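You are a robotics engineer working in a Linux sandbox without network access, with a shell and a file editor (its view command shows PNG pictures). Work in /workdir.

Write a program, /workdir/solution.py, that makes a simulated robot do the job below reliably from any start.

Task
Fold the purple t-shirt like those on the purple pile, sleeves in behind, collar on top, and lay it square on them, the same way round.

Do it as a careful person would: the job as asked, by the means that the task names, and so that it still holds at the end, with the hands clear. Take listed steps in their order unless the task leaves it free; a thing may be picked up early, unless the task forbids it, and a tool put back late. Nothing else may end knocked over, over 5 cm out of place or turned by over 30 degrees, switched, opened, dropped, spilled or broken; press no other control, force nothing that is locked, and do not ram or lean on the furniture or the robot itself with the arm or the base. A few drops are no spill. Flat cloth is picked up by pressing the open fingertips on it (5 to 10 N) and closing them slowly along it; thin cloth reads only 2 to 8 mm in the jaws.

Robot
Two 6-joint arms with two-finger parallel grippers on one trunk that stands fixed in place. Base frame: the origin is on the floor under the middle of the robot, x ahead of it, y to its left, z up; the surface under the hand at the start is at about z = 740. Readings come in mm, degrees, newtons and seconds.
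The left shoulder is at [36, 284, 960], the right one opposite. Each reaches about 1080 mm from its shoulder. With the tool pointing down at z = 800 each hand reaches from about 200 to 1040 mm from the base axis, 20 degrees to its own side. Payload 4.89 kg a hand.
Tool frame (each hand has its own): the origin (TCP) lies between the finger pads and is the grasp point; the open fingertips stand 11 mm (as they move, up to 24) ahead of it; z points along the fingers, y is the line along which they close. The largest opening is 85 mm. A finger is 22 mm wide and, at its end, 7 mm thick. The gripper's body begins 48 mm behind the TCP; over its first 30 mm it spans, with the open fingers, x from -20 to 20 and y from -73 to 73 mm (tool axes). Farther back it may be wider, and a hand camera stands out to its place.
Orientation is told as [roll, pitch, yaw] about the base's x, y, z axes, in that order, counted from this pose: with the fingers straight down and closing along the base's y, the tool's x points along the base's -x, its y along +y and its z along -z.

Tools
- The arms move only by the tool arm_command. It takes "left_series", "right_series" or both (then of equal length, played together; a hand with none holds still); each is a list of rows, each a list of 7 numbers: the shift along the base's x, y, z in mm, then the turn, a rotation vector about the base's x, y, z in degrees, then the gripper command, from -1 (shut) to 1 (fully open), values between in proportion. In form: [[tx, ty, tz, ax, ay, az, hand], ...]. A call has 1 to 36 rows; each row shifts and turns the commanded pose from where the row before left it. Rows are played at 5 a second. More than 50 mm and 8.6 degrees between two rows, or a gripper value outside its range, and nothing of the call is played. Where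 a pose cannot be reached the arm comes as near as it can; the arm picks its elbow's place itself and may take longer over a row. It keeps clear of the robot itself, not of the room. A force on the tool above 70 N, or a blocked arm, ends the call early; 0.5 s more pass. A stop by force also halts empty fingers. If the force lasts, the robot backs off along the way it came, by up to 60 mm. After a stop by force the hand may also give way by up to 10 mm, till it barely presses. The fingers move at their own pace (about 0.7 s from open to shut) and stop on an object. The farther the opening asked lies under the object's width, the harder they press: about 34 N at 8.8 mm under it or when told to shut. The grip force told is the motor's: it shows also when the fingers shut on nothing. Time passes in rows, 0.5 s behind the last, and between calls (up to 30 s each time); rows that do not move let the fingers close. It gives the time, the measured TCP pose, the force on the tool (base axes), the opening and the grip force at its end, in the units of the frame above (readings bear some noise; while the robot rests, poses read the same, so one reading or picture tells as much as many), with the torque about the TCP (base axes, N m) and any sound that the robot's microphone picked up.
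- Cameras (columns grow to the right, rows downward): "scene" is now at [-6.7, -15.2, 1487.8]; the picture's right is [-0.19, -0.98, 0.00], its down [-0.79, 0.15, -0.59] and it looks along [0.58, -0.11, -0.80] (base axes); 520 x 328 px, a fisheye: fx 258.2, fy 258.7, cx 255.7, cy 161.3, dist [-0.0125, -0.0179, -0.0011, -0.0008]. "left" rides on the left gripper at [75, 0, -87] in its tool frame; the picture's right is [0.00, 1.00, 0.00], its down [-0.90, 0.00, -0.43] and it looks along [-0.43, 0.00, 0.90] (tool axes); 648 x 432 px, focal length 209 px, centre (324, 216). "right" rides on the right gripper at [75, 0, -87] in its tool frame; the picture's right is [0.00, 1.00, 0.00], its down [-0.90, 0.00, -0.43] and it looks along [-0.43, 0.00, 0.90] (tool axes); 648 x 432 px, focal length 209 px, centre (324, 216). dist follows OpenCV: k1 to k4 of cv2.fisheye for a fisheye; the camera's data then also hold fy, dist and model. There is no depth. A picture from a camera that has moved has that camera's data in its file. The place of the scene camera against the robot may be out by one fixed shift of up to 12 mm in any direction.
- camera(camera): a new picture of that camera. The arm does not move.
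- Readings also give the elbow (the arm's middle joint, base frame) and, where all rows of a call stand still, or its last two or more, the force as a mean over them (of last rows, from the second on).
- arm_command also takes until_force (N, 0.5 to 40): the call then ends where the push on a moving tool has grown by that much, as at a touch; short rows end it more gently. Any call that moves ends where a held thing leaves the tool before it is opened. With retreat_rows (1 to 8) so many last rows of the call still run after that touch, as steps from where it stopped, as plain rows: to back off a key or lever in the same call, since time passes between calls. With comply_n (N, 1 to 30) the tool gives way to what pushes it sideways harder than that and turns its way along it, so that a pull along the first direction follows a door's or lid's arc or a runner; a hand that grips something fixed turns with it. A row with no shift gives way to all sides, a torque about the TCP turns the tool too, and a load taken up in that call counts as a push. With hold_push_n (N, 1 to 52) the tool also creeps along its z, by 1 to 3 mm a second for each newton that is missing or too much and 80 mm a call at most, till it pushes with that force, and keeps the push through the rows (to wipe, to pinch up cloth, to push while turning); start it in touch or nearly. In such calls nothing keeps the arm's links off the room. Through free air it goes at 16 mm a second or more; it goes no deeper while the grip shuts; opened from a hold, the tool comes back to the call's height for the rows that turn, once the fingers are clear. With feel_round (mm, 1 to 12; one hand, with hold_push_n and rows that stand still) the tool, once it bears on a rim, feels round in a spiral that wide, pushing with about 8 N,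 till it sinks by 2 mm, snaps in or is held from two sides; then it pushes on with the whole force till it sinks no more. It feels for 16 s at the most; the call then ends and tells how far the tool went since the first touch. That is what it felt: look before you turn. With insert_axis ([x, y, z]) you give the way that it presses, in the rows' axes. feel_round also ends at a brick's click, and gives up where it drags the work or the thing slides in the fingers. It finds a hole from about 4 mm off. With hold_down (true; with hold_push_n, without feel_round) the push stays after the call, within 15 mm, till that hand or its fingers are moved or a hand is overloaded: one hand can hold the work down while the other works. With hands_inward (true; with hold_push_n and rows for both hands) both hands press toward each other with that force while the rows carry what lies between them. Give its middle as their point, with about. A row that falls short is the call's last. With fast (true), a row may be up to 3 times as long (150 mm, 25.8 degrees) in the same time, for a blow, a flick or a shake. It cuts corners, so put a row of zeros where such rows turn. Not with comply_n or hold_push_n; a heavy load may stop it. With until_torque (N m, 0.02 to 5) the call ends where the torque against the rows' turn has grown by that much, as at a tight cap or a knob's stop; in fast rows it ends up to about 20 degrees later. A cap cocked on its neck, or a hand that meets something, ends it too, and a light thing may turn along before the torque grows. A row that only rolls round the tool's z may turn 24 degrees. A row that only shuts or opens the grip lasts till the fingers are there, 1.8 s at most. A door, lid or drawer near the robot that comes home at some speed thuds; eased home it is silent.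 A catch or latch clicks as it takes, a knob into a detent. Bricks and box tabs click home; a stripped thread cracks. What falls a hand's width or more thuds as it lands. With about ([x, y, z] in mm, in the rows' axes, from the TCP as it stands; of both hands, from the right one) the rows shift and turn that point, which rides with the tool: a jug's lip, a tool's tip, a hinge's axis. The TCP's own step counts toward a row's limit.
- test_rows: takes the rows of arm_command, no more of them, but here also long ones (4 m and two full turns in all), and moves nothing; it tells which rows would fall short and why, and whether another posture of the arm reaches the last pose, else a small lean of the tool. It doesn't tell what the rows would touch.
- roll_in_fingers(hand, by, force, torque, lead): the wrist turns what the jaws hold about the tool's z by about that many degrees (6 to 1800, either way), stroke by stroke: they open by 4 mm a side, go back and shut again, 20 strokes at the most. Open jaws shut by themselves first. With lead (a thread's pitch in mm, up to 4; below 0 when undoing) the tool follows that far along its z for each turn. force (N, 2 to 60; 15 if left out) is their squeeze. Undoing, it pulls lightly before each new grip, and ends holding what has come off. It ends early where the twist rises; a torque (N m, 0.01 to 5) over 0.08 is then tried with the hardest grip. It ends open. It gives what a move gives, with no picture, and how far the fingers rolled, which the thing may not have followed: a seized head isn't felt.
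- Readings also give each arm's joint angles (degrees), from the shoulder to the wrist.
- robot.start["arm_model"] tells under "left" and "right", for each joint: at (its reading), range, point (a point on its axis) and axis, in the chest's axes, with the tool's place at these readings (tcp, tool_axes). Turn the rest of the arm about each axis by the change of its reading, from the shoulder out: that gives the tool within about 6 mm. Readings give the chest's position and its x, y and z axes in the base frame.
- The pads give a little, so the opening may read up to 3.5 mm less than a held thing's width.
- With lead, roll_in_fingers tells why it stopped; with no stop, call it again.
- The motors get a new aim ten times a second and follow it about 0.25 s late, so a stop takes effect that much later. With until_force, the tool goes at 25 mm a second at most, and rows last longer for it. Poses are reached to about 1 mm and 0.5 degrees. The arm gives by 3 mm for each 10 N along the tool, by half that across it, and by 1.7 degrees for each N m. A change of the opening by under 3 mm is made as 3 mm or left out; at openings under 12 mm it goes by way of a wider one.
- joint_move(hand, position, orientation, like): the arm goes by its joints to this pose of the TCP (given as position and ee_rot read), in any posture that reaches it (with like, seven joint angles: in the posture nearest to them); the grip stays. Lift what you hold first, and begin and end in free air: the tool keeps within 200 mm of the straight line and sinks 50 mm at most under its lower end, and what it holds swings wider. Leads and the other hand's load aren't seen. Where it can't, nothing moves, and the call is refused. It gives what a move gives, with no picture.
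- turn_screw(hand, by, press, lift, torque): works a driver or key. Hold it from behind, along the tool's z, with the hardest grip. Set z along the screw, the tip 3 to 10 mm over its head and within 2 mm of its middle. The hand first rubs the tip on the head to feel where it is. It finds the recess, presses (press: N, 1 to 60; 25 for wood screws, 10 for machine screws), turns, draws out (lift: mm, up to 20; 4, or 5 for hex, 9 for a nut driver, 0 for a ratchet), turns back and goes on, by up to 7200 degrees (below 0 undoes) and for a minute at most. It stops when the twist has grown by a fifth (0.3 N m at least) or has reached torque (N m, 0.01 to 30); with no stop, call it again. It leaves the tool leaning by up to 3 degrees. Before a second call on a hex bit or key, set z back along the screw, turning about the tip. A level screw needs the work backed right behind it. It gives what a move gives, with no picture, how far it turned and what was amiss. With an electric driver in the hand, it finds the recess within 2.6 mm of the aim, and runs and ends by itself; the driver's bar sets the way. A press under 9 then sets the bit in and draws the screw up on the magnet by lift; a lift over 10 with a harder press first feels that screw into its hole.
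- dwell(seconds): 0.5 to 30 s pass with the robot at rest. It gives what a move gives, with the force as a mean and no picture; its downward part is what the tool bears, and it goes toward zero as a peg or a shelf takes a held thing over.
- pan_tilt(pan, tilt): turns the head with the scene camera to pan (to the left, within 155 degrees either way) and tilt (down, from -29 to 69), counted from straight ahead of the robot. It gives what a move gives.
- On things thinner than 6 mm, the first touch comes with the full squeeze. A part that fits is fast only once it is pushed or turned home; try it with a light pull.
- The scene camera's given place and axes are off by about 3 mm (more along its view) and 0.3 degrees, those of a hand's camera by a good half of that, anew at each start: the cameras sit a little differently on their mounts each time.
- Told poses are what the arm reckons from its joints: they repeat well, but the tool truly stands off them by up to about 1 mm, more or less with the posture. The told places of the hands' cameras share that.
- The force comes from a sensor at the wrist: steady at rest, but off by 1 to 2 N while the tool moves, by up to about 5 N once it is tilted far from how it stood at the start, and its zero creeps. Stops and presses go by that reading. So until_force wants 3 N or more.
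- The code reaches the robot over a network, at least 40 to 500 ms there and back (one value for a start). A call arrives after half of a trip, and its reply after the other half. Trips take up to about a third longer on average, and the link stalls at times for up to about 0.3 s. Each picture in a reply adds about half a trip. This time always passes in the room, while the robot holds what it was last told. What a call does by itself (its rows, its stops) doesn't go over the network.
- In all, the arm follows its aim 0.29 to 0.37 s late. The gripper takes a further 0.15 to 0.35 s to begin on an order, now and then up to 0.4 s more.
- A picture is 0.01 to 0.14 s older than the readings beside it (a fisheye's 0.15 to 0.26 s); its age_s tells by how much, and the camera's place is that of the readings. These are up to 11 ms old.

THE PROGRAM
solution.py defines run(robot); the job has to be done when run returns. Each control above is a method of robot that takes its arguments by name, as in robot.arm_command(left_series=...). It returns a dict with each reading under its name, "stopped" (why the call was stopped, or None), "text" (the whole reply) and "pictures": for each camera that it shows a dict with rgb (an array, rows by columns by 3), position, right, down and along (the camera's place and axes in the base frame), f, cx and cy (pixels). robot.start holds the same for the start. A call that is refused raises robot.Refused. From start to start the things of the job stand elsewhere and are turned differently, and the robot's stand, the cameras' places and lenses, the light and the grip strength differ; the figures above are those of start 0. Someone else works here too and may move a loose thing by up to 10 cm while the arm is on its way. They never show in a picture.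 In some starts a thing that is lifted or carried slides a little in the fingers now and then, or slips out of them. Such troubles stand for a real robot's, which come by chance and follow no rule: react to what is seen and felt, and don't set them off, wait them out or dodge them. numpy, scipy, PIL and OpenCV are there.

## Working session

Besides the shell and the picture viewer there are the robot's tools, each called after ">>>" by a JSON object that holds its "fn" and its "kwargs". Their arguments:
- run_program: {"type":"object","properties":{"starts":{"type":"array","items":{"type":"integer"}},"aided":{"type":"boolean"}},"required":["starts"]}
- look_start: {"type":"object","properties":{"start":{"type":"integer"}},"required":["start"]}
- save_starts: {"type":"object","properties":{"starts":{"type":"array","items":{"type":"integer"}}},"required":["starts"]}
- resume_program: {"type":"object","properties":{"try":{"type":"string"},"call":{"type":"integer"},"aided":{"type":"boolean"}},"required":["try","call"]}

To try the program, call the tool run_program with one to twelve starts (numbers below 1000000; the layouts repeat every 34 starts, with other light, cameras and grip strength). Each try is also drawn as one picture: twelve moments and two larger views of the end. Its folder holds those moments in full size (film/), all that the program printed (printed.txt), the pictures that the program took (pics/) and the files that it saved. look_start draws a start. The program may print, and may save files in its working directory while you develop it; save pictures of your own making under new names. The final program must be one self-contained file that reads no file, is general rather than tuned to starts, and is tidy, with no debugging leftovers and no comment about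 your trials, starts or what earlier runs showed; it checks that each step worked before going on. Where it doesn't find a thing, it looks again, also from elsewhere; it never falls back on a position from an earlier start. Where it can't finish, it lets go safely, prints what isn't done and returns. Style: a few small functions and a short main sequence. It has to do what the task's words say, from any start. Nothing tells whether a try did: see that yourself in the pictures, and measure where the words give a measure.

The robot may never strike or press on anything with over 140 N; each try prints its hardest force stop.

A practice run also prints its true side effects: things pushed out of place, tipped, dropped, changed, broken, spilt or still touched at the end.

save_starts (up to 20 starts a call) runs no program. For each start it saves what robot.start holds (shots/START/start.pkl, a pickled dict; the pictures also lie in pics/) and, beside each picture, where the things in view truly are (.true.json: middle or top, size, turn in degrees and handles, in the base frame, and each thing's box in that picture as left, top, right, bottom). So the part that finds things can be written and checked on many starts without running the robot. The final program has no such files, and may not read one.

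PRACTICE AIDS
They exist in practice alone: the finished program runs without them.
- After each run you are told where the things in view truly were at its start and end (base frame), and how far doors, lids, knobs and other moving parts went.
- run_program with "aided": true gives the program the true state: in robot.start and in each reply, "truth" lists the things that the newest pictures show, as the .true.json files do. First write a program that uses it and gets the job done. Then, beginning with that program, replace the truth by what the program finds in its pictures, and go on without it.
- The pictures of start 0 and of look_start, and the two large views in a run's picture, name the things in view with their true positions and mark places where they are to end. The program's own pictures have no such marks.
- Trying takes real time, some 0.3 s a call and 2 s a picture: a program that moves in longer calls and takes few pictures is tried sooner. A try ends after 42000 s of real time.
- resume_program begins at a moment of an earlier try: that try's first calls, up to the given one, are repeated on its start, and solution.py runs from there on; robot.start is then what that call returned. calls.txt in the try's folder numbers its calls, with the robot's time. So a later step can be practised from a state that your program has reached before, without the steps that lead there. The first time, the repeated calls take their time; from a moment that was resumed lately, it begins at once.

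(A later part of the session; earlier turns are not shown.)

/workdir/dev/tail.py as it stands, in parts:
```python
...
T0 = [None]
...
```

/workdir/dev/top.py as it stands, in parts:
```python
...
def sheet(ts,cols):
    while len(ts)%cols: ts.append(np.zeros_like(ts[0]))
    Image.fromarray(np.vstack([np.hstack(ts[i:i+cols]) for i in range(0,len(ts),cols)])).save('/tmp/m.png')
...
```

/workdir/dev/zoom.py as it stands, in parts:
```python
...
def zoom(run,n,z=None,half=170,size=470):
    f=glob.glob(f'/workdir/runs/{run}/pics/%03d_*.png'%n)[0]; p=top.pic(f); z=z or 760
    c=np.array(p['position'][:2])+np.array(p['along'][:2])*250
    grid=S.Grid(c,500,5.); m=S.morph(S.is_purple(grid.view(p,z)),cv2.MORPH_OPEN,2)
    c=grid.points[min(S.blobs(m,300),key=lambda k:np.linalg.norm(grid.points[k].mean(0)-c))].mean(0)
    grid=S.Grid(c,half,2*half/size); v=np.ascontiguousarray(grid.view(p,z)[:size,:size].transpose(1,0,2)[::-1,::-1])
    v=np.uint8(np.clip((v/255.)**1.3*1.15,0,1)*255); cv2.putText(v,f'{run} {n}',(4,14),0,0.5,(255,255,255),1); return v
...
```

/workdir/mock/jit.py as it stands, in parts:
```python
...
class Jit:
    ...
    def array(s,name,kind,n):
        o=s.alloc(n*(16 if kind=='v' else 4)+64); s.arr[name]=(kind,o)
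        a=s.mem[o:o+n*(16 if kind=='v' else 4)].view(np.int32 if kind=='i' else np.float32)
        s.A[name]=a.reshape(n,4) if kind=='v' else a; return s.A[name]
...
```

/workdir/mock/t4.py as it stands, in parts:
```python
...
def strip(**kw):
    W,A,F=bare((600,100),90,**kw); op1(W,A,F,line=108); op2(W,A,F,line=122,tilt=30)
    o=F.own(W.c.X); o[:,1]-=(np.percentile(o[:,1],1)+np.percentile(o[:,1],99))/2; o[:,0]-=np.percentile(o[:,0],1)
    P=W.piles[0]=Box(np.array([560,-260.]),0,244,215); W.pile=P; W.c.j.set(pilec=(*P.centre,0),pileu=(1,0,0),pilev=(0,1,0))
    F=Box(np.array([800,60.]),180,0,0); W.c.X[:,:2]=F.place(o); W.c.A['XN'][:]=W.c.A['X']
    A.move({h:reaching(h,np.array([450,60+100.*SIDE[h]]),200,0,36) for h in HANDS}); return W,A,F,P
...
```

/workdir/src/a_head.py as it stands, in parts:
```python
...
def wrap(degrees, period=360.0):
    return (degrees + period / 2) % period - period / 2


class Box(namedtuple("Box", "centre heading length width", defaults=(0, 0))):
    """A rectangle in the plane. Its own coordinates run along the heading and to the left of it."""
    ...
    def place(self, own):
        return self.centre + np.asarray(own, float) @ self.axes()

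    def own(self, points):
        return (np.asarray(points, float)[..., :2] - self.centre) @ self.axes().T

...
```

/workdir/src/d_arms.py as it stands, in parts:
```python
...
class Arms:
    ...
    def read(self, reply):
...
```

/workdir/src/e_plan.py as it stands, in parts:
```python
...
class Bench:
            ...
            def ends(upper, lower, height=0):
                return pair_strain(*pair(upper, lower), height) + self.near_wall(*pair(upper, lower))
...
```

```bash
cd /workdir; for d in runs/017*; do echo "--- $d"; grep -a '^== \|^     !' $d/log.txt | grep -av 'holds\|print pixels\|^== {\|== lay\|== corners\|== pile' | sed 's/Box(centre=array//; s/, length=0, width=0//; s/\([0-9]\.[0-9]\{3\}\)[0-9]*/\1/g' | cut -c1-190; tail -1 $d/log.txt | cut -c1-60; done
```

```text
--- runs/017_start138
== LOOK 0 area 33925.0 print 912.5 support 276 ([826.3, 173.8]), heading=167.372)
== LOOK 1 area 123275.0 print 4437.5 support 466 ([542. , 400.1]), heading=298.994)
== side 1 [2.6 1.2 2.4 0.4 2.9 0.6]
== side -1 [1.8 0.  1.6 0.4 3.7 0.6]
== LOOK 2 area 157950.0 print 5281.25 support 1004 ([298. , 379.6]), heading=347.567)
== side 1 [0.4 0.  0.9 0.7 0.5 0.2]
== side -1 [0.2 0.4 0.5 0.7 0.7 0.2]
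== plan 2.509 ([748.9, 444.6]), heading=240) -1 ['right', 'left']
== op1 reads [3.5, 1.9]
== TROUBLE only the upper layer of the hem was caught
== LOOK 3 area 158787.5 print 5350.0 support 978 ([296.4, 379.8]), heading=-12.447)
== side 1 [0.2 0.  0.9 0.7 0.3 0.1]
== side -1 [0.  0.5 0.5 0.7 0.9 0.1]
== plan 1.585 ([524.2, 495.8]), heading=250) 1 ['right', 'left']
== op1 reads [2.4, 7.6]
== TROUBLE the cloth slipped, or a hand was stopped
== LOOK 4 area 143756.25 print 5056.25 support 709 ([257.2, 384.4]), heading=350.960)
== LOOK 5 area 155981.25 print 5475.0 support 1222 ([591. , 525.6]), heading=250.268)
== side 1 [0.  0.  0.1 0.2 0.8 0.4]
== side -1 [0.  0.  0.1 0.2 2.8 0.4]
== plan 1.585 ([524.2, 495.8]), heading=250) 1 ['right', 'left']
== op1 reads [3.5, 4.1]
== crease 0.027 -114 bent 3.3
== second: nape [464.  99.] 0.93 seam 225 hem -14 tip [338. 255.] creases 0.03
== grips ('right', 'left') [338. 143.   8.  16.] [ 344. -121.    8.    3.]
     ! right hand out of reach, approached as far as the arm can: row 17 (row 17: the arm would meet the other arm; short by 4.0 mm and 1.0 degrees)
     ! right hand out of reach, approached as far as the arm can: row 1 (row 1: the arm would meet the other arm; short by 34.0 mm and 0.0 degrees)
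== strip ([446. , 293.2]), heading=250.931, length=467.627, width=203.077) out 13.0 off [232.3   5.3] widths [222. 210. 201. 200. 206.]
== slide 150 held {'left': array([426. , -84.4]), 'right': array([418. ,  81.9])} op3 reads {'left': 3.5, 'right': 6.5} op2 side right
== faults: moon [-48.  14.] turn -3 out 8 creases 0.063
== packet ([447.2, 273. ]), heading=432.188, length=230.880, width=215.638) []
== op4 reads [6.8, 8.9]
== faults: moon [-57.   1.] turn -2 out 20 creases 0.156
== END ['a part sticks out', 'it is not smooth']
== LOOK 6 area 45356.25 print 0.0 support 349 ([ 741.8, -108.8]), heading=143.383)
== LOOK 6 area 45356.25 print 0.0 support 349 Box(centre=arr
--- runs/017_start141
== LOOK 0 area 32331.25 print 643.75 support 276 ([869.6,  27.7]), heading=155.341)
== LOOK 1 area 114200.0 print 4275.0 support 439 ([580.3, 345.9]), heading=-48.396)
== LOOK 2 area 112993.75 print 4718.75 support 418 ([537.1, 543.4]), heading=307.455)
== LOOK 3 area 142425.0 print 5143.75 support 752 ([485.3, 310.3]), heading=325.215)
== side 1 [1.1 0.1 2.3 2.9 1.1 0.4]
== side -1 [1.3 0.  2.5 2.9 1.2 0.4]
== LOOK 4 area 160231.25 print 4881.25 support 1080 ([383.6, 270.4]), heading=-14.332)
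== side 1 [0.  0.1 0.5 0.3 0.  0. ]
== side -1 [0.  0.  0.4 0.3 0.  0. ]
== plan 2.155 ([831., 368.]), heading=230) -1 ['right', 'left']
== op1 reads [2.7, 3.1]
== crease -0.065 121 bent 2.1
== second: nape [452.  93.] 0.91 seam 235 hem -11 tip [ 345. -228.] creases 0.043
== grips ('right', 'left') [ 334. -111.   11.  -28.] [336. 103.  11.   9.]
== strip ([698.9, 194.3]), heading=225.912, length=455.354, width=191.051) out 14.0 off [230.7   2.1] widths [200. 194. 189. 191. 194.]
== slide 225 held {'left': array([406.4, -76. ]), 'right': array([422.1,  79.3])} op3 reads {'left': 6.1, 'right': 4.4} op2 side left
== faults: moon [-74.  -2.] turn 2 out 12 creases 0.133
== packet ([630.3, 120.9]), heading=406.559, length=227.494, width=193.482) []
== op4 reads [7.1, 7.6]
== END ['its print is not on top']
#97 arm_co  t=267.3 real=4918 l(440 450 1182|-0 0 -0|F -0 0 
--- runs/017_start143
== LOOK 0 area 34750.0 print 37.5 support 280 ([ 969., -107.]), heading=135.443)
== LOOK 1 area 103187.5 print 4343.75 support 312 ([629.6, 253.8]), heading=326.520)
== LOOK 2 area 147375.0 print 4512.5 support 709 ([451.9, 111.8]), heading=-4.252)
== side 1 [1.1 0.  0.6 0.7 3.5 1.1]
== side -1 [0.8 0.6 0.9 0.7 5.6 1.1]
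== LOOK 3 area 169743.75 print 4956.25 support 1300 ([519.6, 207.5]), heading=-2.731)
== side 1 [0.  0.  0.3 0.6 0.  0.6]
== side -1 [0.  0.  0.5 0.6 5.1 0.6]
== LOOK 4 area 169600.0 print 5218.75 support 1047 ([432.4, 135.6]), heading=0.280)
== side 1 [0.  0.  0.7 0.8 0.8 0.1]
== side -1 [0.  0.  0.3 0.8 0.3 0.1]
== plan 3.473 ([850., 368.]), heading=230) 1 ['right', 'left']
== op1 reads [2.8, 2.0]
== TROUBLE only the upper layer of the hem was caught
== LOOK 5 area 166062.5 print 4856.25 support 1153 ([432.2, 140.6]), heading=359.798)
== side 1 [0.  0.  0.4 0.5 2.5 0.3]
== side -1 [0.  0.  0.1 0.5 0.3 0.3]
== plan 2.716 ([925., 393.]), heading=230) -1 ['right', 'left']
== op1 reads [3.6, 3.6]
== crease -0.042 123 bent 1.0
== second: nape [469.  98.] 0.89 seam 257 hem -2 tip [ 353. -264.] creases 0.022
== grips ('right', 'left') [ 359. -153.   20.  -50.] [357. 126.  20.  31.]
== strip ([799.2, 229.6]), heading=229.116, length=472.486, width=195.968) out 11.0 off [235.1  -7.2] widths [195. 195. 200. 195. 197.]
== slide 300 held {'left': array([418. , -78.3]), 'right': array([426. ,  80.2])} op3 reads {'left': 2.4, 'right': 6.0} op2 side left
== faults: moon [-60.   2.] turn 11 out 8 creases 0.174
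== packet ([692.8,  95.1]), heading=411.874, length=227.620, width=205.529) ['it is not smooth']
== op4 reads [3.6, 8.8]
== faults: moon [-72.  -5.] turn 9 out 19 creases 0.301
== END ['a part sticks out', 'it is not smooth']
== LOOK 6 area 58018.75 print 1168.75 support 312 ([995.4, 339.6]), heading=237.359)
== LOOK 6 area 58018.75 print 1168.75 support 312 Box(centre
--- runs/017_start144
== LOOK 0 area 34600.0 print 525.0 support 273 ([867.5,  35.8]), heading=159.969)
== LOOK 1 area 55625.0 print 0.0 support 343 ([385. , 407.5]), heading=329.116)
== LOOK 2 area 88175.0 print 0.0 support 373 ([172.8, 138. ]), heading=56.230)
== LOOK 3 area 128668.75 print 4993.75 support 597 ([698.5, 112.7]), heading=122.249)
== side 1 [0.8 0.5 1.  0.9 0.6 0.2]
== side -1 [2.6 0.  1.  0.9 0.8 0.2]
== plan 0.629 ([796., 122.]), heading=160) 1 ['left', 'right']
== op1 reads [2.1, 2.1]
== TROUBLE only the upper layer of the hem was caught
== LOOK 4 area 128900.0 print 4918.75 support 636 ([699. , 113.8]), heading=121.662)
== side 1 [0.8 0.  0.9 0.8 1.5 0.4]
== side -1 [2.6 0.  0.9 0.8 1.8 0.4]
== plan 0.629 ([796., 122.]), heading=160) 1 ['left', 'right']
== op1 reads [2.1, 4.5]
== crease 0.089 -119 bent 2.5
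== second: nape [431.  89.] 0.89 seam 214 hem -6 tip [373. 234.] creases 0.238
== TROUBLE the open side does not lie flat
== LOOK 5 area 110568.75 print 0.0 support 675 ([840.3, 176.9]), heading=167.265)
== LOOK 6 area 122687.5 print 2887.5 support 610 ([673.3,  21.5]), heading=69.653)
== side 1 [0.  0.  0.3 1.4 1.2 1. ]
== side -1 [0.7 0.  1.9 1.4 7.6 1. ]
== plan 0.629 ([796., 122.]), heading=160) 1 ['left', 'right']
== op1 reads [3.1, 7.3]
== crease 0.039 -121 bent 0.8
== second: nape [447.  87.] 0.85 seam 233 hem -8 tip [348. 219.] creases 0.146
== grips ('left', 'right') [330.  98.  14.  26.] [331. -94.  14.  -7.]
== strip ([591.7, 213.6]), heading=160.752, length=451.517, width=190.831) out 13.0 off [225.1  -2.2] widths [198. 198. 193. 192. 191.]
== slide 0 held {'left': array([413.8, -76. ]), 'right': array([400.6,  76. ])} op3 reads {'left': 3.5, 'right': 6.3} op2 side right
== faults: moon [-66.  24.] turn -12 out 9 creases 0.212
== packet ([692.8, 176.9]), heading=342.262, length=216.367, width=205.646) ['its collar is not in the middle', 'it is not smooth']
== op4 reads [7.3, 3.8]
== faults: moon [-80.  29.] turn -16 out 8 creases 0.318
== END ['its collar is not in the middle', 'it lies askew', 'it is not smooth']
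#120 arm_co  t=265.4 real=5043 l(439 450 1182|-0 0 -0|F -0 -
--- runs/017_start146
== LOOK 0 area 34562.5 print 31.25 support 286 ([814.8, -76.1]), heading=133.049)
== LOOK 1 area 120212.5 print 4087.5 support 484 ([566.1, 425.4]), heading=-44.859)
== side 1 [1.9 0.2 2.6 0.2 1.8 0.4]
== side -1 [0.9 0.4 2.1 0.2 2.3 0.4]
== LOOK 2 area 158243.75 print 4675.0 support 946 ([339.8, 324. ]), heading=-18.639)
== side 1 [0.  0.4 0.6 0.9 0.1 0. ]
== side -1 [0.  0.5 0.6 0.9 0.1 0. ]
== plan 2.243 ([744.2, 438.9]), heading=240) -1 ['right', 'left']
== op1 reads [3.2, 5.2]
== crease -0.023 115 bent 1.8
== second: nape [465.  94.] 0.85 seam 242 hem -7 tip [ 357. -257.] creases 0.0
== grips ('right', 'left') [ 355. -141.   15.  -35.] [351. 118.  15.  16.]
== strip ([653.1, 265. ]), heading=240.327, length=470.122, width=204.467) out 17.0 off [235.6  -4.5] widths [219. 205. 206. 204. 204.]
== slide 225 held {'left': array([414.9, -79.8]), 'right': array([426. ,  83.3])} op3 reads {'left': 2.4, 'right': 6.4} op2 side left
== faults: moon [-56.   4.] turn 12 out 15 creases 0.025
== packet ([613.5, 178. ]), heading=421.925, length=234.749, width=226.807) []
== op4 reads [4.4, 6.8]
== faults: moon [-72.   2.] turn 16 out 17 creases 0.199
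== END ['it lies askew', 'a part sticks out', 'it is not smooth']
== TROUBLE a pinch missed the cloth
#87 camera scene
--- runs/017_start148
== LOOK 0 area 34581.25 print 512.5 support 289 ([971.6, -42.8]), heading=142.030)
== LOOK 1 area 117668.75 print 4543.75 support 414 ([657.9, 390.7]), heading=-44.564)
== side 1 [2.  0.6 2.4 0.1 5.6 0.6]
== side -1 [1.3 0.3 1.2 0.1 0.2 0.6]
== LOOK 2 area 157343.75 print 5287.5 support 932 ([381.3, 240.4]), heading=351.803)
== side 1 [0.  0.  0.3 1.1 0.  0.1]
== side -1 [0.1 0.3 0.6 1.1 1.2 0.1]
== LOOK 3 area 166306.25 print 4775.0 support 1175 ([452. , 255.3]), heading=359.761)
== side 1 [0.  0.  0.1 0.4 0.6 0.3]
== side -1 [0.  0.  0.6 0.4 1.3 0.3]
== LOOK 4 area 165150.0 print 5293.75 support 1085 ([390.2, 232.4]), heading=356.805)
== side 1 [0.  0.  0.2 0.4 0.6 0.1]
== side -1 [0.  0.2 0.2 0.4 0.7 0.1]
== plan 3.946 ([865., 528.]), heading=240) -1 ['right', 'left']
== op1 reads [3.6, 2.1]
== TROUBLE only the upper layer of the hem was caught
== LOOK 5 area 163225.0 print 5225.0 support 1096 ([389.7, 230.4]), heading=-2.449)
== side 1 [0.  0.  0.4 0.3 0.2 0. ]
== side -1 [0.  0.  0.3 0.3 0.2 0. ]
== plan 3.946 ([865., 528.]), heading=240) -1 ['right', 'left']
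== op1 reads [3.6, 3.9]
== crease -0.005 110 bent 2.0
== second: nape [446. 103.] 0.91 seam 228 hem -20 tip [ 348. -254.] creases 0.025
== grips ('right', 'left') [ 329. -138.    2.  -11.] [330. 117.   2.  -8.]
== strip ([766. , 349.8]), heading=242.122, length=452.303, width=207.957) out 23.0 off [223.2  -2.6] widths [217. 210. 210. 208. 206.]
== slide 300 held {'left': array([403.4, -82.1]), 'right': array([416.8,  83.9])} op3 reads {'left': 4.4, 'right': 3.1} op2 side left
== faults: moon [-73.  -5.] turn 2 out 15 creases 0.081
== packet ([677.6, 190.4]), heading=420.608, length=238.022, width=218.301) []
== op4 reads [4.4, 6.5]
== END ['its print is not on top']
#106 arm_co  t=278.4 real=4969 l(441 450 1183|0 0 0|F 1 -0 -
--- runs/017_start155
== LOOK 0 area 34275.0 print 206.25 support 283 ([878. , 187.8]), heading=146.601)
== LOOK 1 area 119637.5 print 4381.25 support 534 ([566.2, 473.6]), heading=319.423)
== side 1 [1.8 1.6 3.  0.4 1.1 0.2]
== side -1 [1.7 0.4 1.8 0.4 1.4 0.2]
== LOOK 2 area 143300.0 print 4931.25 support 809 ([414.6, 536.3]), heading=-23.371)
== side 1 [1.3 1.  2.  1.2 4.5 0.5]
== side -1 [0.9 0.5 1.  1.2 0.7 0.5]
== LOOK 3 area 152900.0 print 5106.25 support 948 ([600.3, 643.6]), heading=251.291)
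== side 1 [0.  0.  0.7 0.2 2.7 0.5]
== side -1 [0.  0.2 0.6 0.2 2.5 0.5]
== LOOK 4 area 158693.75 print 5350.0 support 1049 ([845.9, 294.5]), heading=151.036)
== side 1 [0.  0.  0.4 0.2 0.7 0.1]
== side -1 [0.  0.  0.5 0.2 0.8 0.1]
== plan 13.297 ([844.,  70.]), heading=120) 1 ['left', 'right']
== op1 reads [2.3, 3.7]
== crease 0.052 -127 bent 0.8
== second: nape [457.  90.] 0.89 seam 245 hem -9 tip [352. 258.] creases 0.094
== grips ('left', 'right') [348. 140.  13.  38.] [ 346. -116.   13.  -19.]
== strip ([746. , 266.5]), heading=121.357, length=462.084, width=201.395) out 11.0 off [230.2   4.3] widths [201. 204. 208. 201. 202.]
== slide 0 held {'left': array([426. , -79.5]), 'right': array([409.2,  80.3])} op3 reads {'left': 2.8, 'right': 3.9} op2 side right
== faults: moon [-61.  10.] turn 3 out 5 creases 0.214
== packet ([804.6, 159.4]), heading=304.621, length=217.907, width=208.069) ['it is not smooth']
== op4 reads [7.1, 6.0]
== faults: moon [-73.   8.] turn 2 out 9 creases 0.111
== END []
#96 arm_co  t=262.9 real=4593 l(441 450 1181|-0 -0 -0|F 0 -0
--- runs/017_start165
== LOOK 0 area 33343.75 print 256.25 support 277 ([863.5, 154.3]), heading=151.607)
== LOOK 1 area 98956.25 print 4975.0 support 172 ([522.7, 435.9]), heading=300.465)
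== LOOK 2 area 127187.5 print 5193.75 support 784 ([716.3, 415.8]), heading=264.202)
== side 1 [2.9 0.6 1.6 3.9 1.6 0.2]
== side -1 [1.1 0.  2.5 3.9 0.2 0.2]
== LOOK 3 area 154837.5 print 5056.25 support 1067 ([580. , 543.1]), heading=250.606)
== side 1 [0.  0.  0.5 0.4 0.2 0.1]
== side -1 [0.  0.2 0.4 0.4 1.  0.1]
== plan 2.500 ([561., 524.]), heading=250) 1 ['right', 'left']
== op1 reads [3.4, 4.2]
== crease 0.014 -118 bent 1.9
== second: nape [460.  91.] 0.87 seam 243 hem -7 tip [343. 260.] creases 0.011
== grips ('right', 'left') [341. 142.  15.  36.] [ 344. -117.   15.  -17.]
     ! right hand out of reach, approached as far as the arm can: row 1 (row 1: the arm would meet the other arm; short by 32.0 mm and 0.0 degrees)
== strip ([471.5, 321.4]), heading=249.131, length=461.234, width=199.393) out 11.0 off [232.9   1.8] widths [213. 205. 200. 202. 195.]
== slide 150 held {'left': array([426., -76.]), 'right': array([410.1,  76.3])} op3 reads {'left': 4.2, 'right': 7.2} op2 side right
== faults: moon [-77.  22.] turn 0 out 6 creases 0.083
== packet ([471.2, 299. ]), heading=427.843, length=229.637, width=214.541) []
== op4 reads [8.0, 5.7]
== faults: moon [-92.  15.] turn -5 out 17 creases 0.145
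== END ['its collar is not in the middle', 'a part sticks out']
== TROUBLE a pinch missed the cloth
#99 camera scene
```

```bash
cd /workdir; cat dev/rows.py dev/zoom.py dev/top.py; ls runs/017_start141 runs/017_start141/pics | head -70
```

```text
"""python3 dev/rows.py LAST RUN... : one row a run, its last looks"""
import sys; sys.path.insert(0,'/workdir/dev'); import top,numpy as np
n=int(sys.argv[1]); runs=sys.argv[2:]; sys.argv=sys.argv[:1]; ts=[]
for r in runs:
    t=top.tiles(r,half=310,step=620/(1900//n),last=n); ts+=t+[np.zeros_like(t[0])]*(n-len(t))
top.sheet(ts,n)
"""python3 dev/zoom.py RUN:n[l|r][@z] ... : single-camera rectified zooms"""
import sys,re,glob; sys.path[:0]=['/workdir/dev','/workdir']; import top,numpy as np,cv2,solution as S
def zoom(run,n,z=None,half=170,size=470):
    f=glob.glob(f'/workdir/runs/{run}/pics/%03d_*.png'%n)[0]; p=top.pic(f); z=z or 760
    c=np.array(p['position'][:2])+np.array(p['along'][:2])*250
    grid=S.Grid(c,500,5.); m=S.morph(S.is_purple(grid.view(p,z)),cv2.MORPH_OPEN,2)
    c=grid.points[min(S.blobs(m,300),key=lambda k:np.linalg.norm(grid.points[k].mean(0)-c))].mean(0)
    grid=S.Grid(c,half,2*half/size); v=np.ascontiguousarray(grid.view(p,z)[:size,:size].transpose(1,0,2)[::-1,::-1])
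    v=np.uint8(np.clip((v/255.)**1.3*1.15,0,1)*255); cv2.putText(v,f'{run} {n}',(4,14),0,0.5,(255,255,255),1); return v
if __name__=='__main__':
    ts=[]; cols=int(sys.argv[1])
    for a in sys.argv[2:]:
        run,ns=a.split(':')
        for q in ns.split(','):
            m=re.match(r'(\d+)(?:@(\d+))?(?:/(\d+))?',q); ts.append(zoom(run,int(m[1]),m[2] and int(m[2]),int(m[3] or 170),1900//cols))
    top.sheet(ts,cols)
"""top views of a run: python3 dev/top.py RUN  -> /tmp/m.png (each hand-camera look, rectified)"""
import sys,glob,json,os,re,numpy as np,cv2
from PIL import Image
sys.path.insert(0,'/workdir'); import solution as S
def pic(f):
    d=json.load(open(f[:-4]+'.json')); d['rgb']=np.array(Image.open(f).convert('RGB')); return d
def tiles(run,half=300,step=1.5,last=None):
    fs=sorted(glob.glob(f'/workdir/runs/{run}/pics/*_left.png')); out=[]
    for f in fs[-last:] if last else fs:
        n=int(os.path.basename(f)[:3]); g=f.replace('%03d_left'%n,'%03d_right'%(n+1))
        if not os.path.exists(g): continue
        ps=[pic(f),pic(g)]
        c=np.mean([p['position'][:2] for p in ps],0)
        grid=S.Grid(c,500,5.); m=S.morph(S.is_purple(grid.view(ps[0],750))&S.is_purple(grid.view(ps[1],750)),cv2.MORPH_OPEN,2)
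        b=S.blobs(m,50)
        if b: c=grid.points[min(b,key=lambda k:np.linalg.norm(grid.points[k].mean(0)-c))].mean(0)
        grid=S.Grid(c,half,step); z=790 if f==fs[-1] and len(sys.argv)>3 else 748
        vs=[grid.view(p,z) for p in ps]; w=np.linalg.norm(grid.points-ps[0]['position'][:2],axis=-1)<np.linalg.norm(grid.points-ps[1]['position'][:2],axis=-1)
        v=np.where(w[...,None],vs[0],vs[1]); v=np.ascontiguousarray(v.transpose(1,0,2)[::-1,::-1])
        cv2.putText(v,f'{run} {n}',(4,14),0,0.45,(255,255,255),1); out.append(v)
    return out
def sheet(ts,cols):
    while len(ts)%cols: ts.append(np.zeros_like(ts[0]))
    Image.fromarray(np.vstack([np.hstack(ts[i:i+cols]) for i in range(0,len(ts),cols)])).save('/tmp/m.png')
if __name__=='__main__':
    sheet(tiles(sys.argv[1],step=1.2),3)
runs/017_start141:
calls.txt
film
film.png
log.txt
pics
printed.txt
solution.py

runs/017_start141/pics:
000_left.json
000_left.png
000_right.json
000_right.png
000_scene.json
000_scene.png
002_scene.json
002_scene.png
003_scene.json
003_scene.png
005_left.json
005_left.png
006_right.json
006_right.png
007_scene.json
007_scene.png
015_scene.json
015_scene.png
022_left.json
022_left.png
023_right.json
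023_right.png
024_scene.json
024_scene.png
031_scene.json
031_scene.png
038_left.json
038_left.png
039_right.json
039_right.png
040_scene.json
040_scene.png
047_scene.json
047_scene.png
054_left.json
054_left.png
055_right.json
055_right.png
056_scene.json
056_scene.png
062_scene.json
062_scene.png
068_left.json
068_left.png
070_right.json
070_right.png
071_scene.json
071_scene.png
081_left.json
081_left.png
082_right.json
082_right.png
083_scene.json
083_scene.png
092_left.json
092_left.png
093_right.json
093_right.png
094_scene.json
094_scene.png
```

```bash
cd /workdir; rm -f /tmp/m.png; python3 - <<'EOF'
import sys,glob,os,re; sys.path[:0]=['/workdir/dev','/workdir']
import zoom,top
ts=[]
for n in (138,141,143,144):
    r='017_start%d'%n; L=open(f'runs/{r}/log.txt').read().split('\n'); last=None; marks=[]
    for l in L:
        m=re.match(r'#(\d+) camera left',l)
        if m: last=int(m[1])
        if l.startswith(('== strip','== packet','== END')): marks.append(last)
    a,b,c=marks[-3:]
    ts+=[zoom.zoom(r,a,748,270,475),zoom.zoom(r,b+1,760,170,475),zoom.zoom(r,c,795,170,475),zoom.zoom(r,c+1,795,170,475)]
top.sheet(ts,4)
EOF
```

```text
Traceback (most recent call last):
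  File "<stdin>", line 11, in <module>
  File "/workdir/dev/zoom.py", line 4, in zoom
    f=glob.glob(f'/workdir/runs/{run}/pics/%03d_*.png'%n)[0]; p=top.pic(f); z=z or 760
      ~~~~~~~~~~~~~~~~~~~~~~~~~~~~~~~~~~~~~~~~~~~~~~~~~~~^^^
IndexError: list index out of range
```

View /tmp/m.png

```text
The path /tmp/m.png does not exist. Please provide a valid path.
```

```bash
cd /workdir; cat > dev/ends.py <<'EOF'
"""python3 dev/ends.py BATCH starts : strip, packet, and both views on the pile"""
import sys,glob,os,re; sys.path[:0]=['/workdir/dev','/workdir']
import zoom,top,numpy as np
def marks(r,tags=('== strip','== packet','== END')):
    files={h:[int(os.path.basename(f)[:3]) for f in sorted(glob.glob(f'/workdir/runs/{r}/pics/*_{h}.png'))][1:] for h in('left','right')}
    k={'left':-1,'right':-1}; out=[]
    for l in open(f'/workdir/runs/{r}/log.txt'):
        m=re.match(r'#(\d+) camera (left|right)',l)
        if m: k[m[2]]+=1
        if l.startswith(tags): out.append((l.split()[1],files['left'][k['left']],files['right'][k['right']]))
    return out
if __name__=='__main__':
    ts=[]
    for n in sys.argv[2:]:
        r='%s_start%s'%(sys.argv[1],n); M={t:(a,b) for t,a,b in marks(r)}
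        for t,i,z,half in(('strip',0,748,270),('packet',1,760,170),('END',0,795,170),('END',1,795,170)):
            ts.append(zoom.zoom(r,M[t][i],z,half,475) if t in M else np.zeros((475,475,3),np.uint8))
    top.sheet(ts,4)
EOF
rm -f /tmp/m.png; python3 dev/ends.py 017 138 141 143 144; sed -n 60,80p runs/017_start141/calls.txt | cut -c1-150
```

```text
60 177.3 s arm_command
61 179.2 s arm_command
62 182.2 s arm_command
63 182.6 s camera
64 183.1 s camera
65 183.6 s camera
66 187.5 s arm_command
67 194.1 s arm_command
68 198.3 s arm_command
69 200.9 s arm_command
70 203.1 s arm_command
71 205.7 s arm_command
72 206.1 s camera
73 206.6 s camera
74 207.1 s camera
75 211.3 s arm_command
76 217.8 s arm_command
77 222.5 s arm_command
78 224.0 s arm_command
79 226.0 s arm_command
80 229.5 s arm_command
```

View /tmp/m.png

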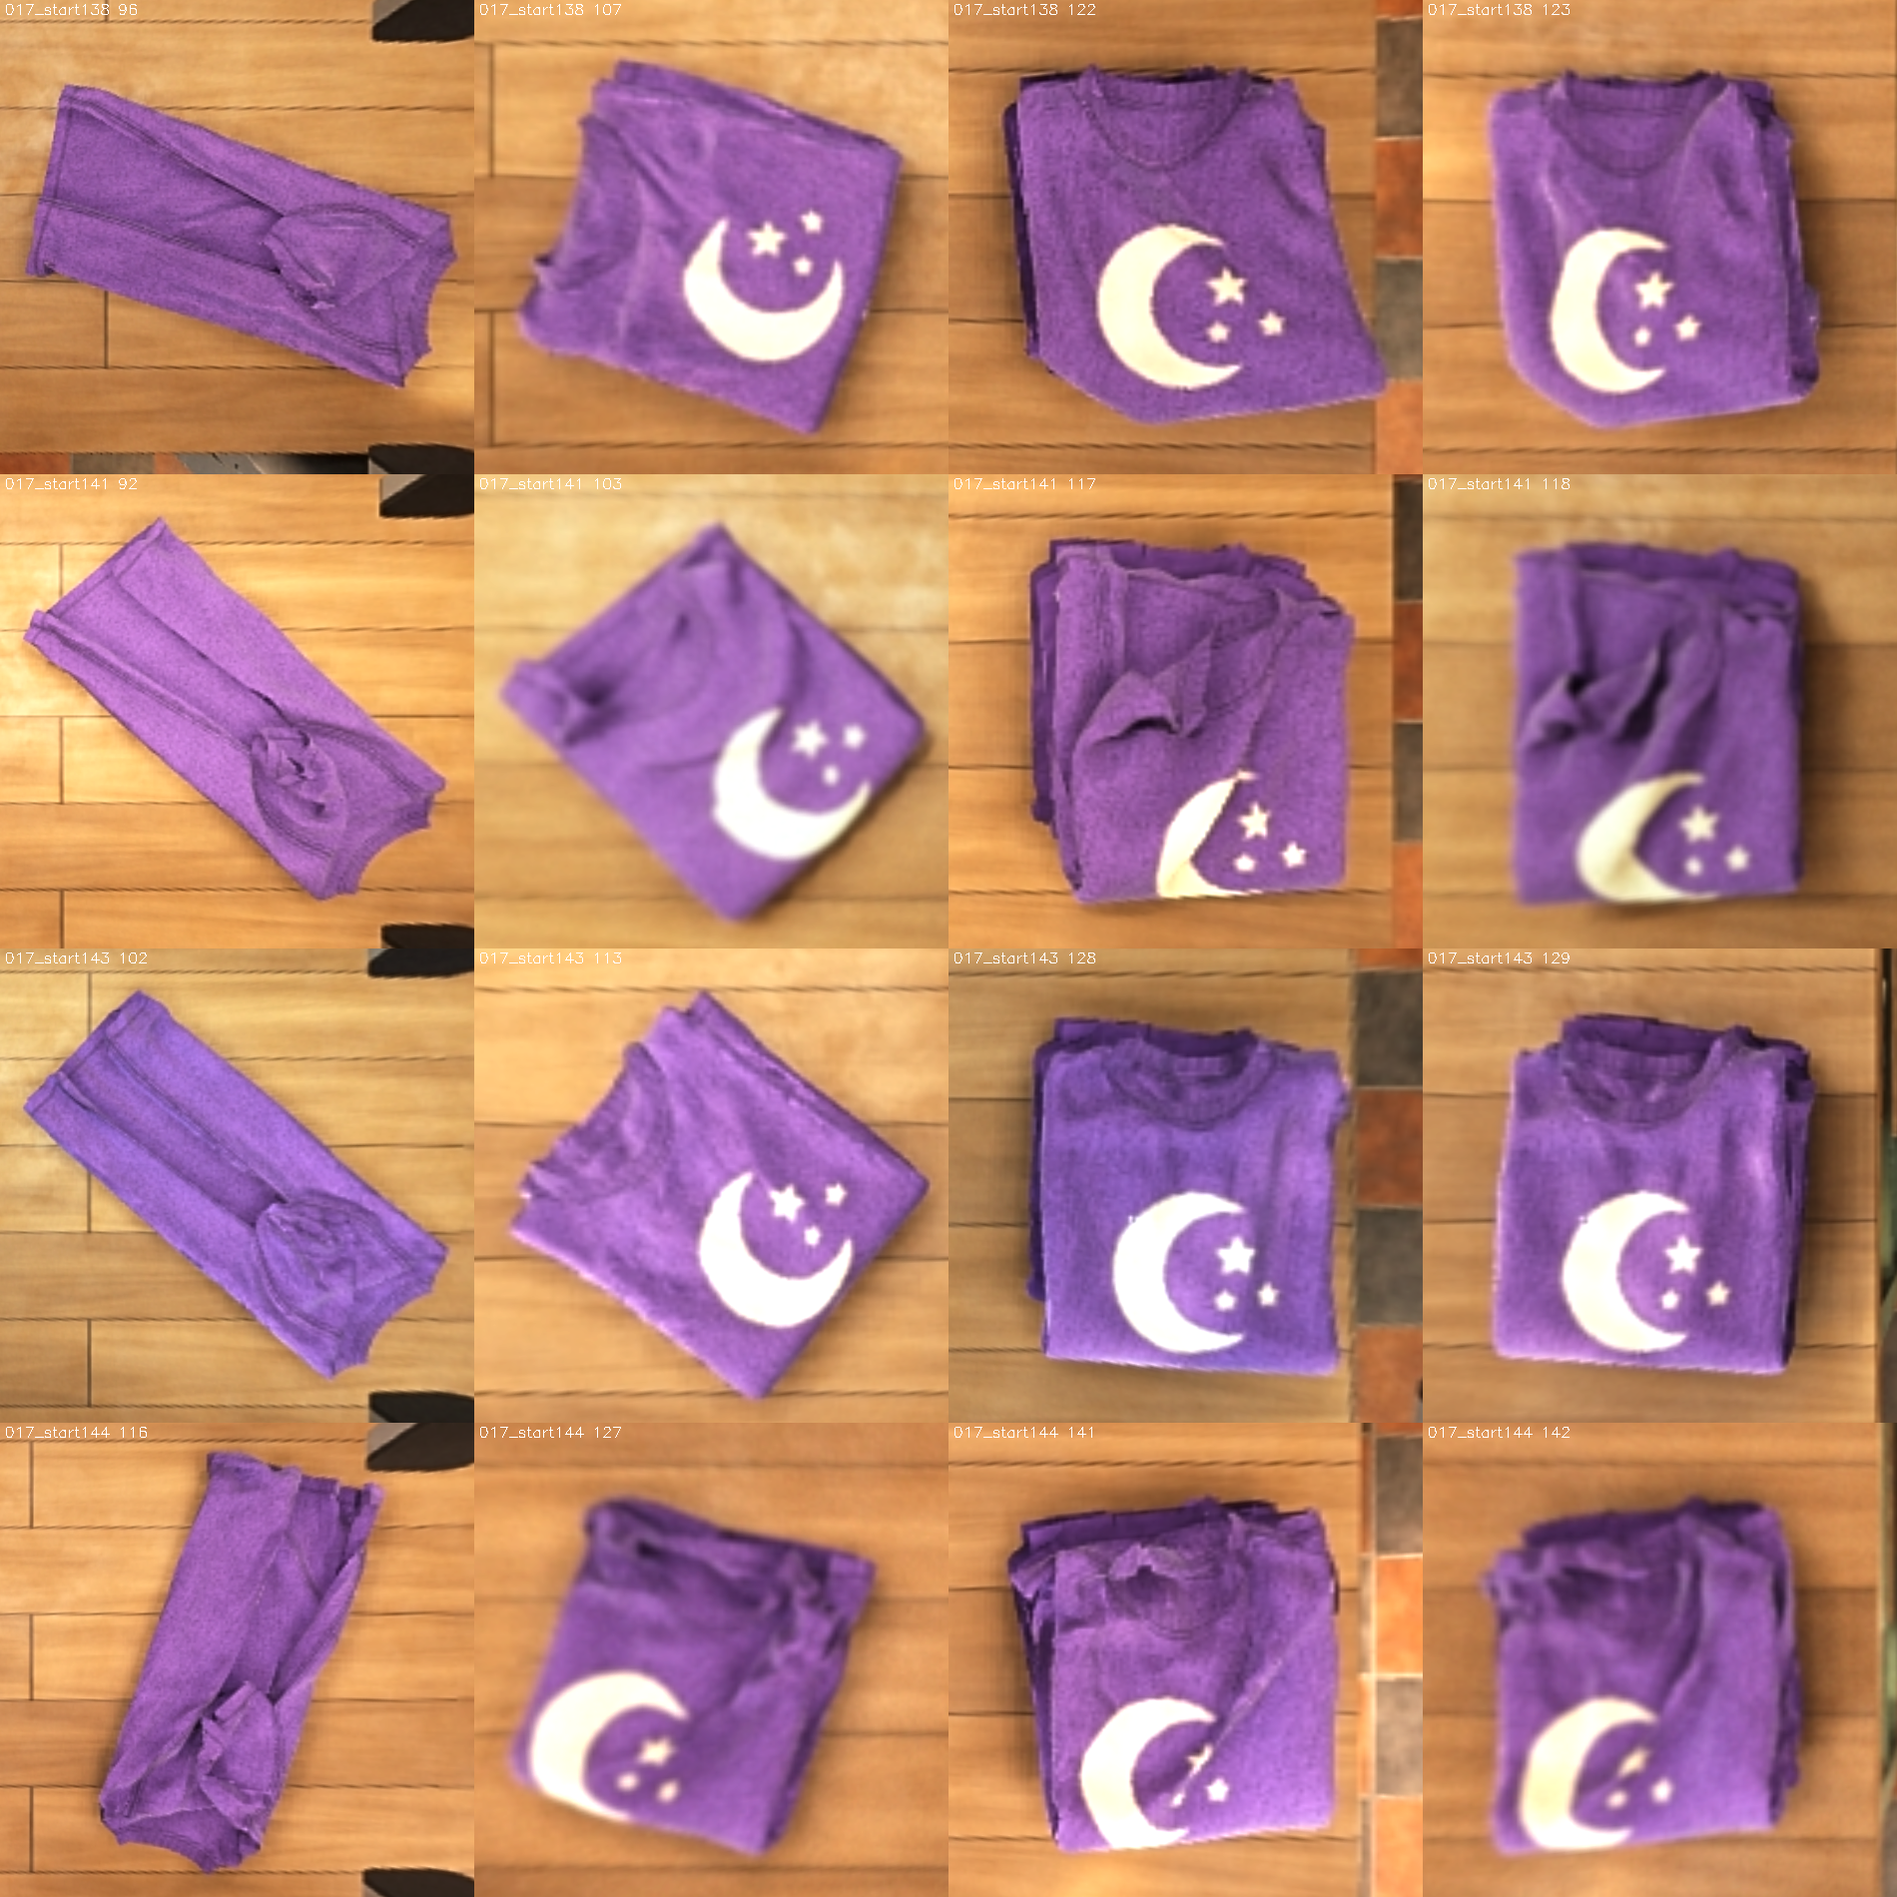

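```bash
cd /workdir; rm -f /tmp/m.png; python3 dev/ends.py 017 146 148 155 165
```

```text
(no output)
```

View /tmp/m.png

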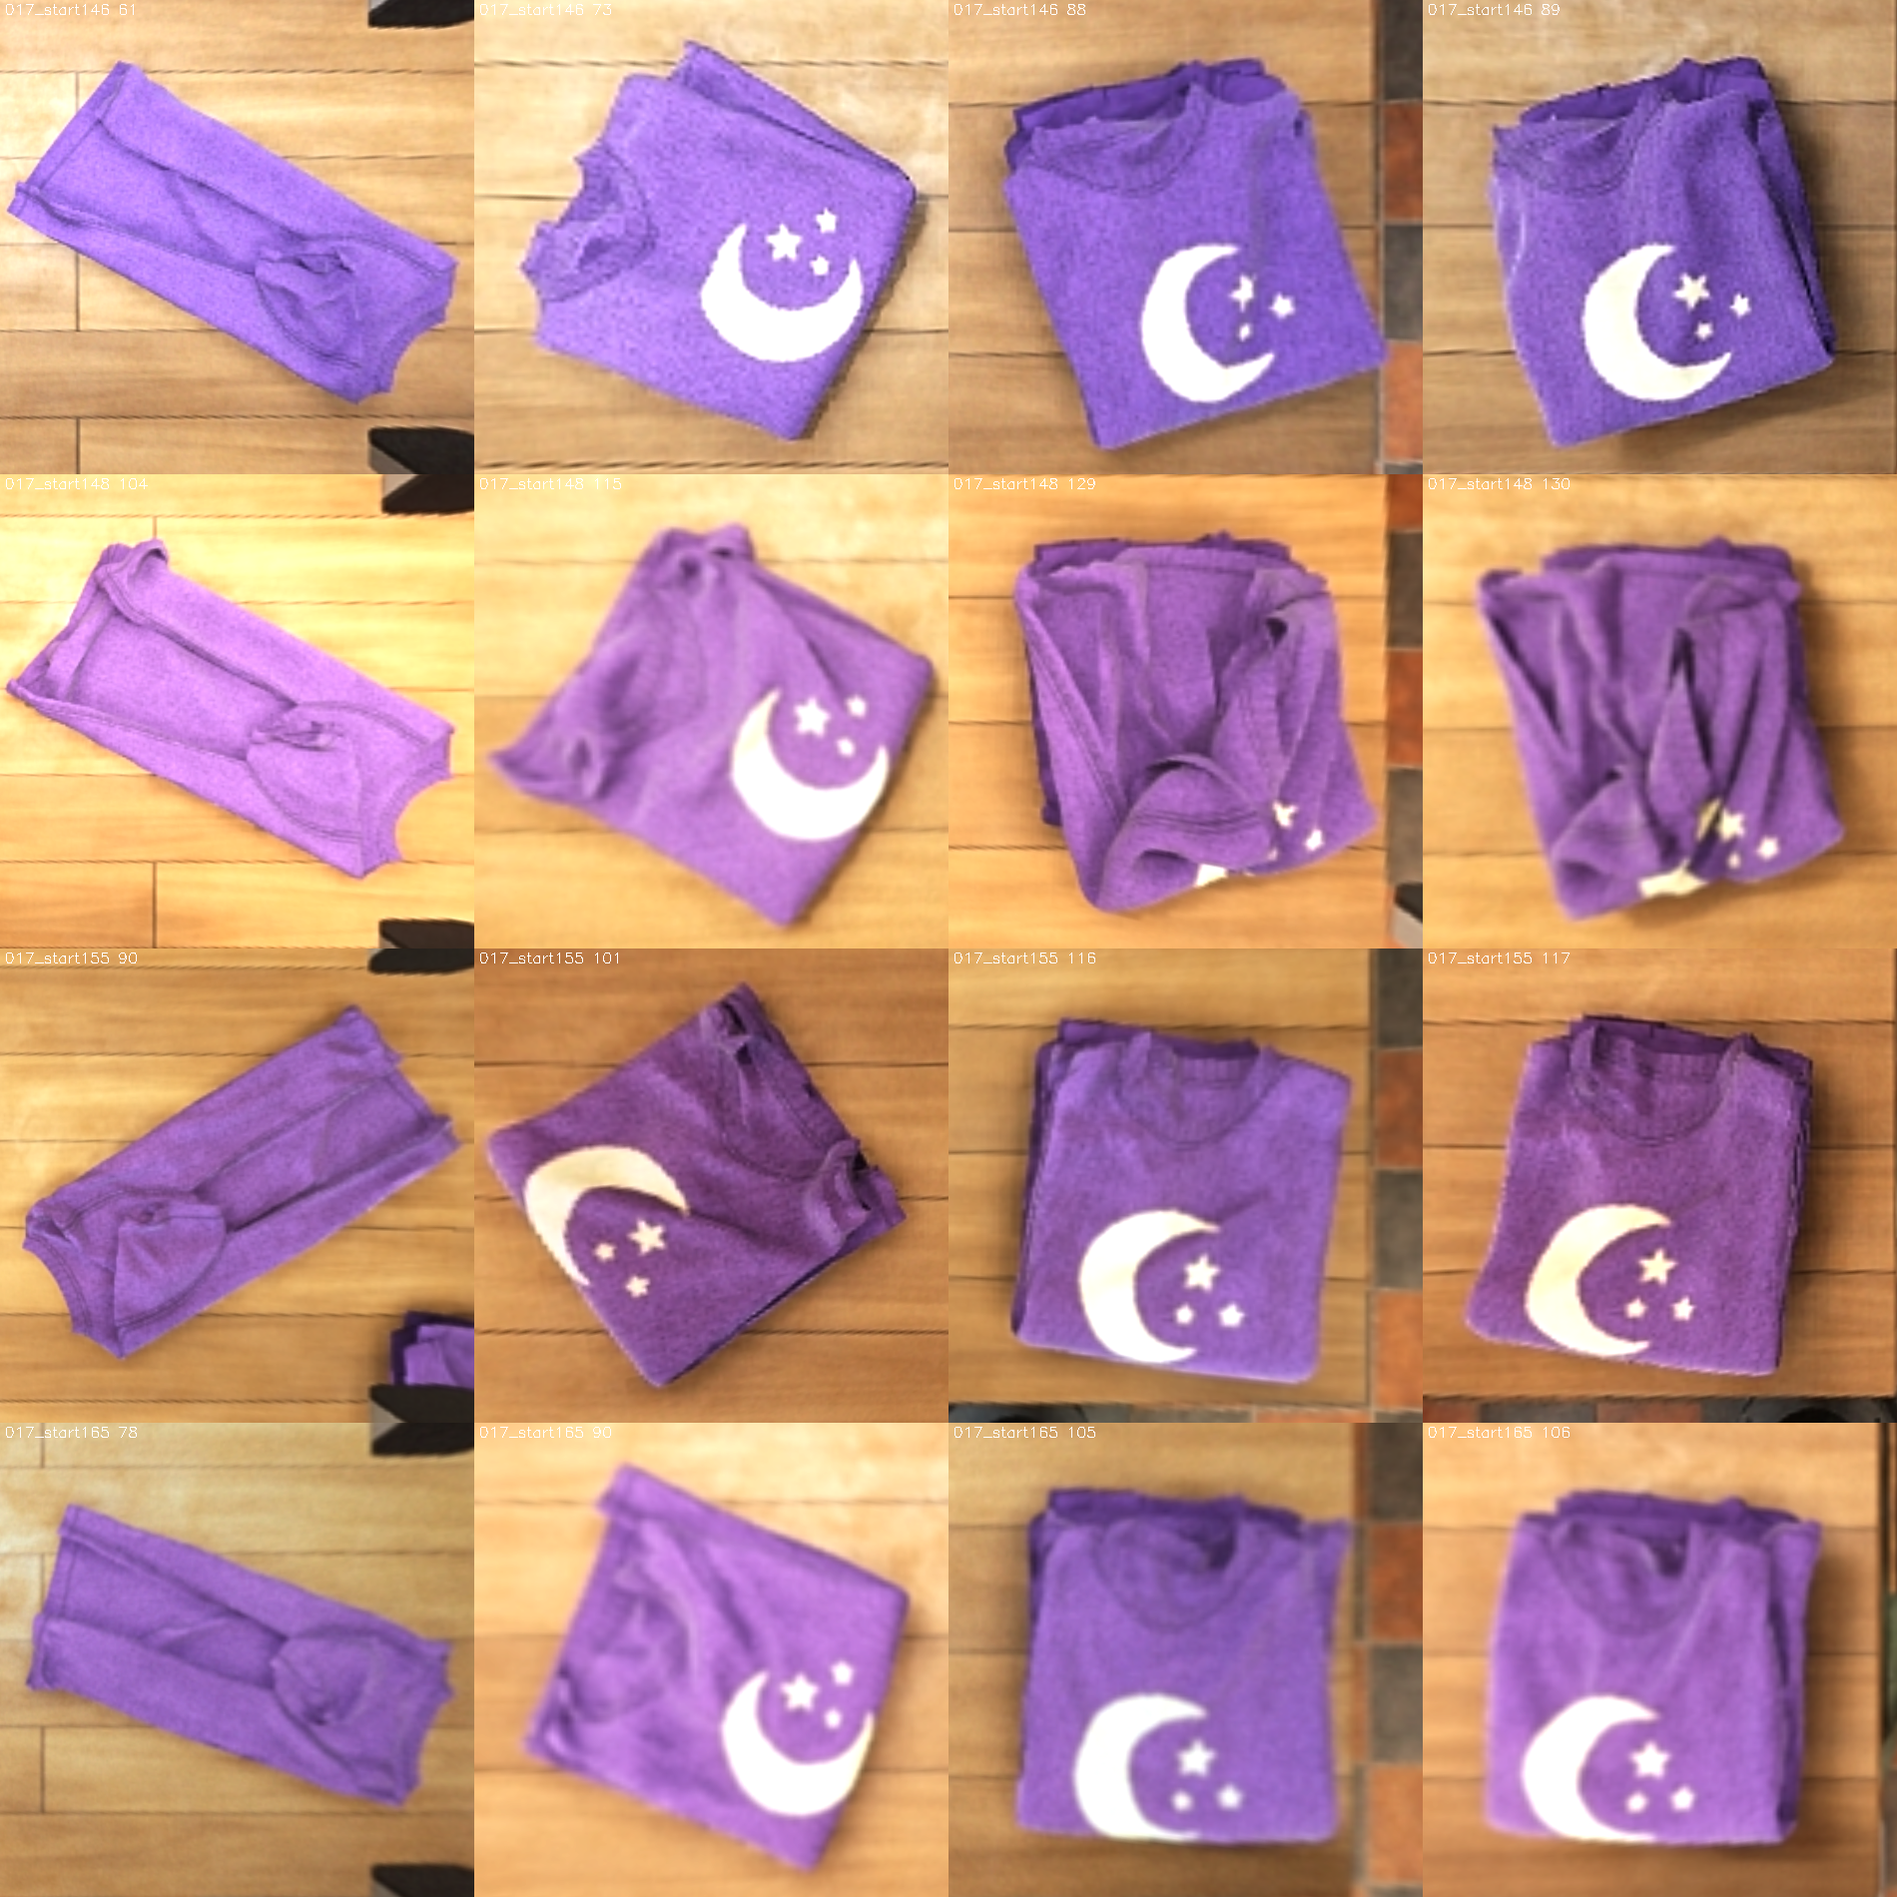

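```bash
cd /workdir; cat > dev/cal3.py <<'EOF'
"""truth points before/after op3 (strip frame) and op4 (packet / true pile frame)"""
import sys,glob,re,numpy as np; sys.path.insert(0,'/workdir'); import solution as S
np.set_printoptions(suppress=True,precision=0,linewidth=220)
def box(l):
    m=re.search(r'array\(\[\s*([-\d.]+)\s*,\s*([-\d.]+)\s*\]\), heading=([-\d.]+), length=([-\d.]+), width=([-\d.]+)',l); v=list(map(float,m.groups())); return S.Box(np.array(v[:2]),*v[2:])
def truth(l):
    a,b=l.strip()[2:].split(' N '); pts=[list(map(float,q.split())) for q in a.split('|')]+[list(map(float,b.split('{')[0].split()))]
    d=eval('{'+b.split('{',1)[1]); return np.array(pts+[d['centre']]),d
f=lambda a:' '.join('(%4.0f %4.0f)'%tuple(p) for p in a)
for d in sorted(sum((glob.glob('/workdir/runs/%s*'%a) for a in sys.argv[1:]),[])):
    T=P=None; st=None; pk=None; side=None
    for l in open(d+'/log.txt'):
        if l.startswith('     T'): T,D=truth(l)
        if l.startswith('     P') and '[(' in l: P=eval(l[7:])
        if l.startswith('== strip'):
            b=box(l); st=S.Box(b.place((-b.length/2,0)),b.heading); T0=T
        if l.startswith('== slide'): slide=int(l.split()[2]); rd=re.search('reads (.*)',l); rd=rd and rd[1]
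        if l.startswith('== packet'):
            pk=box(l); T1=T; print(d[-12:],'slide',slide,rd); print('   strip  ',f(st.own(T0))); print('   folded ',f(st.own(T)-(slide,0)),'box',st.own(pk.centre)-(slide,0),round(S.wrap(pk.heading-st.heading-180)),np.array(pk[2:]),'top',D.get('top_z'))
        if l.startswith('== pile'): pm=box(l)
        if l.startswith('== END') and pk:
            p=S.Box(np.array(P[0][0][:2]),P[0][1]); print('   packet ',f(pk.own(T1))); print('   on pile',f(p.own(T)),'seen pile',p.own(pm.centre),round(S.wrap(pm.heading-p.heading)),{k:v for k,v in D.items() if k!='centre'})
EOF
python3 dev/cal3.py 015 016 017
```

```text
Traceback (most recent call last):
  File "/workdir/dev/cal3.py", line 13, in <module>
    if l.startswith('     T'): T,D=truth(l)
                                   ~~~~~^^^
  File "/workdir/dev/cal3.py", line 8, in truth
    d=eval('{'+b.split('{',1)[1]); return np.array(pts+[d['centre']]),d
                                                        ~^^^^^^^^^^
KeyError: 'centre'
```

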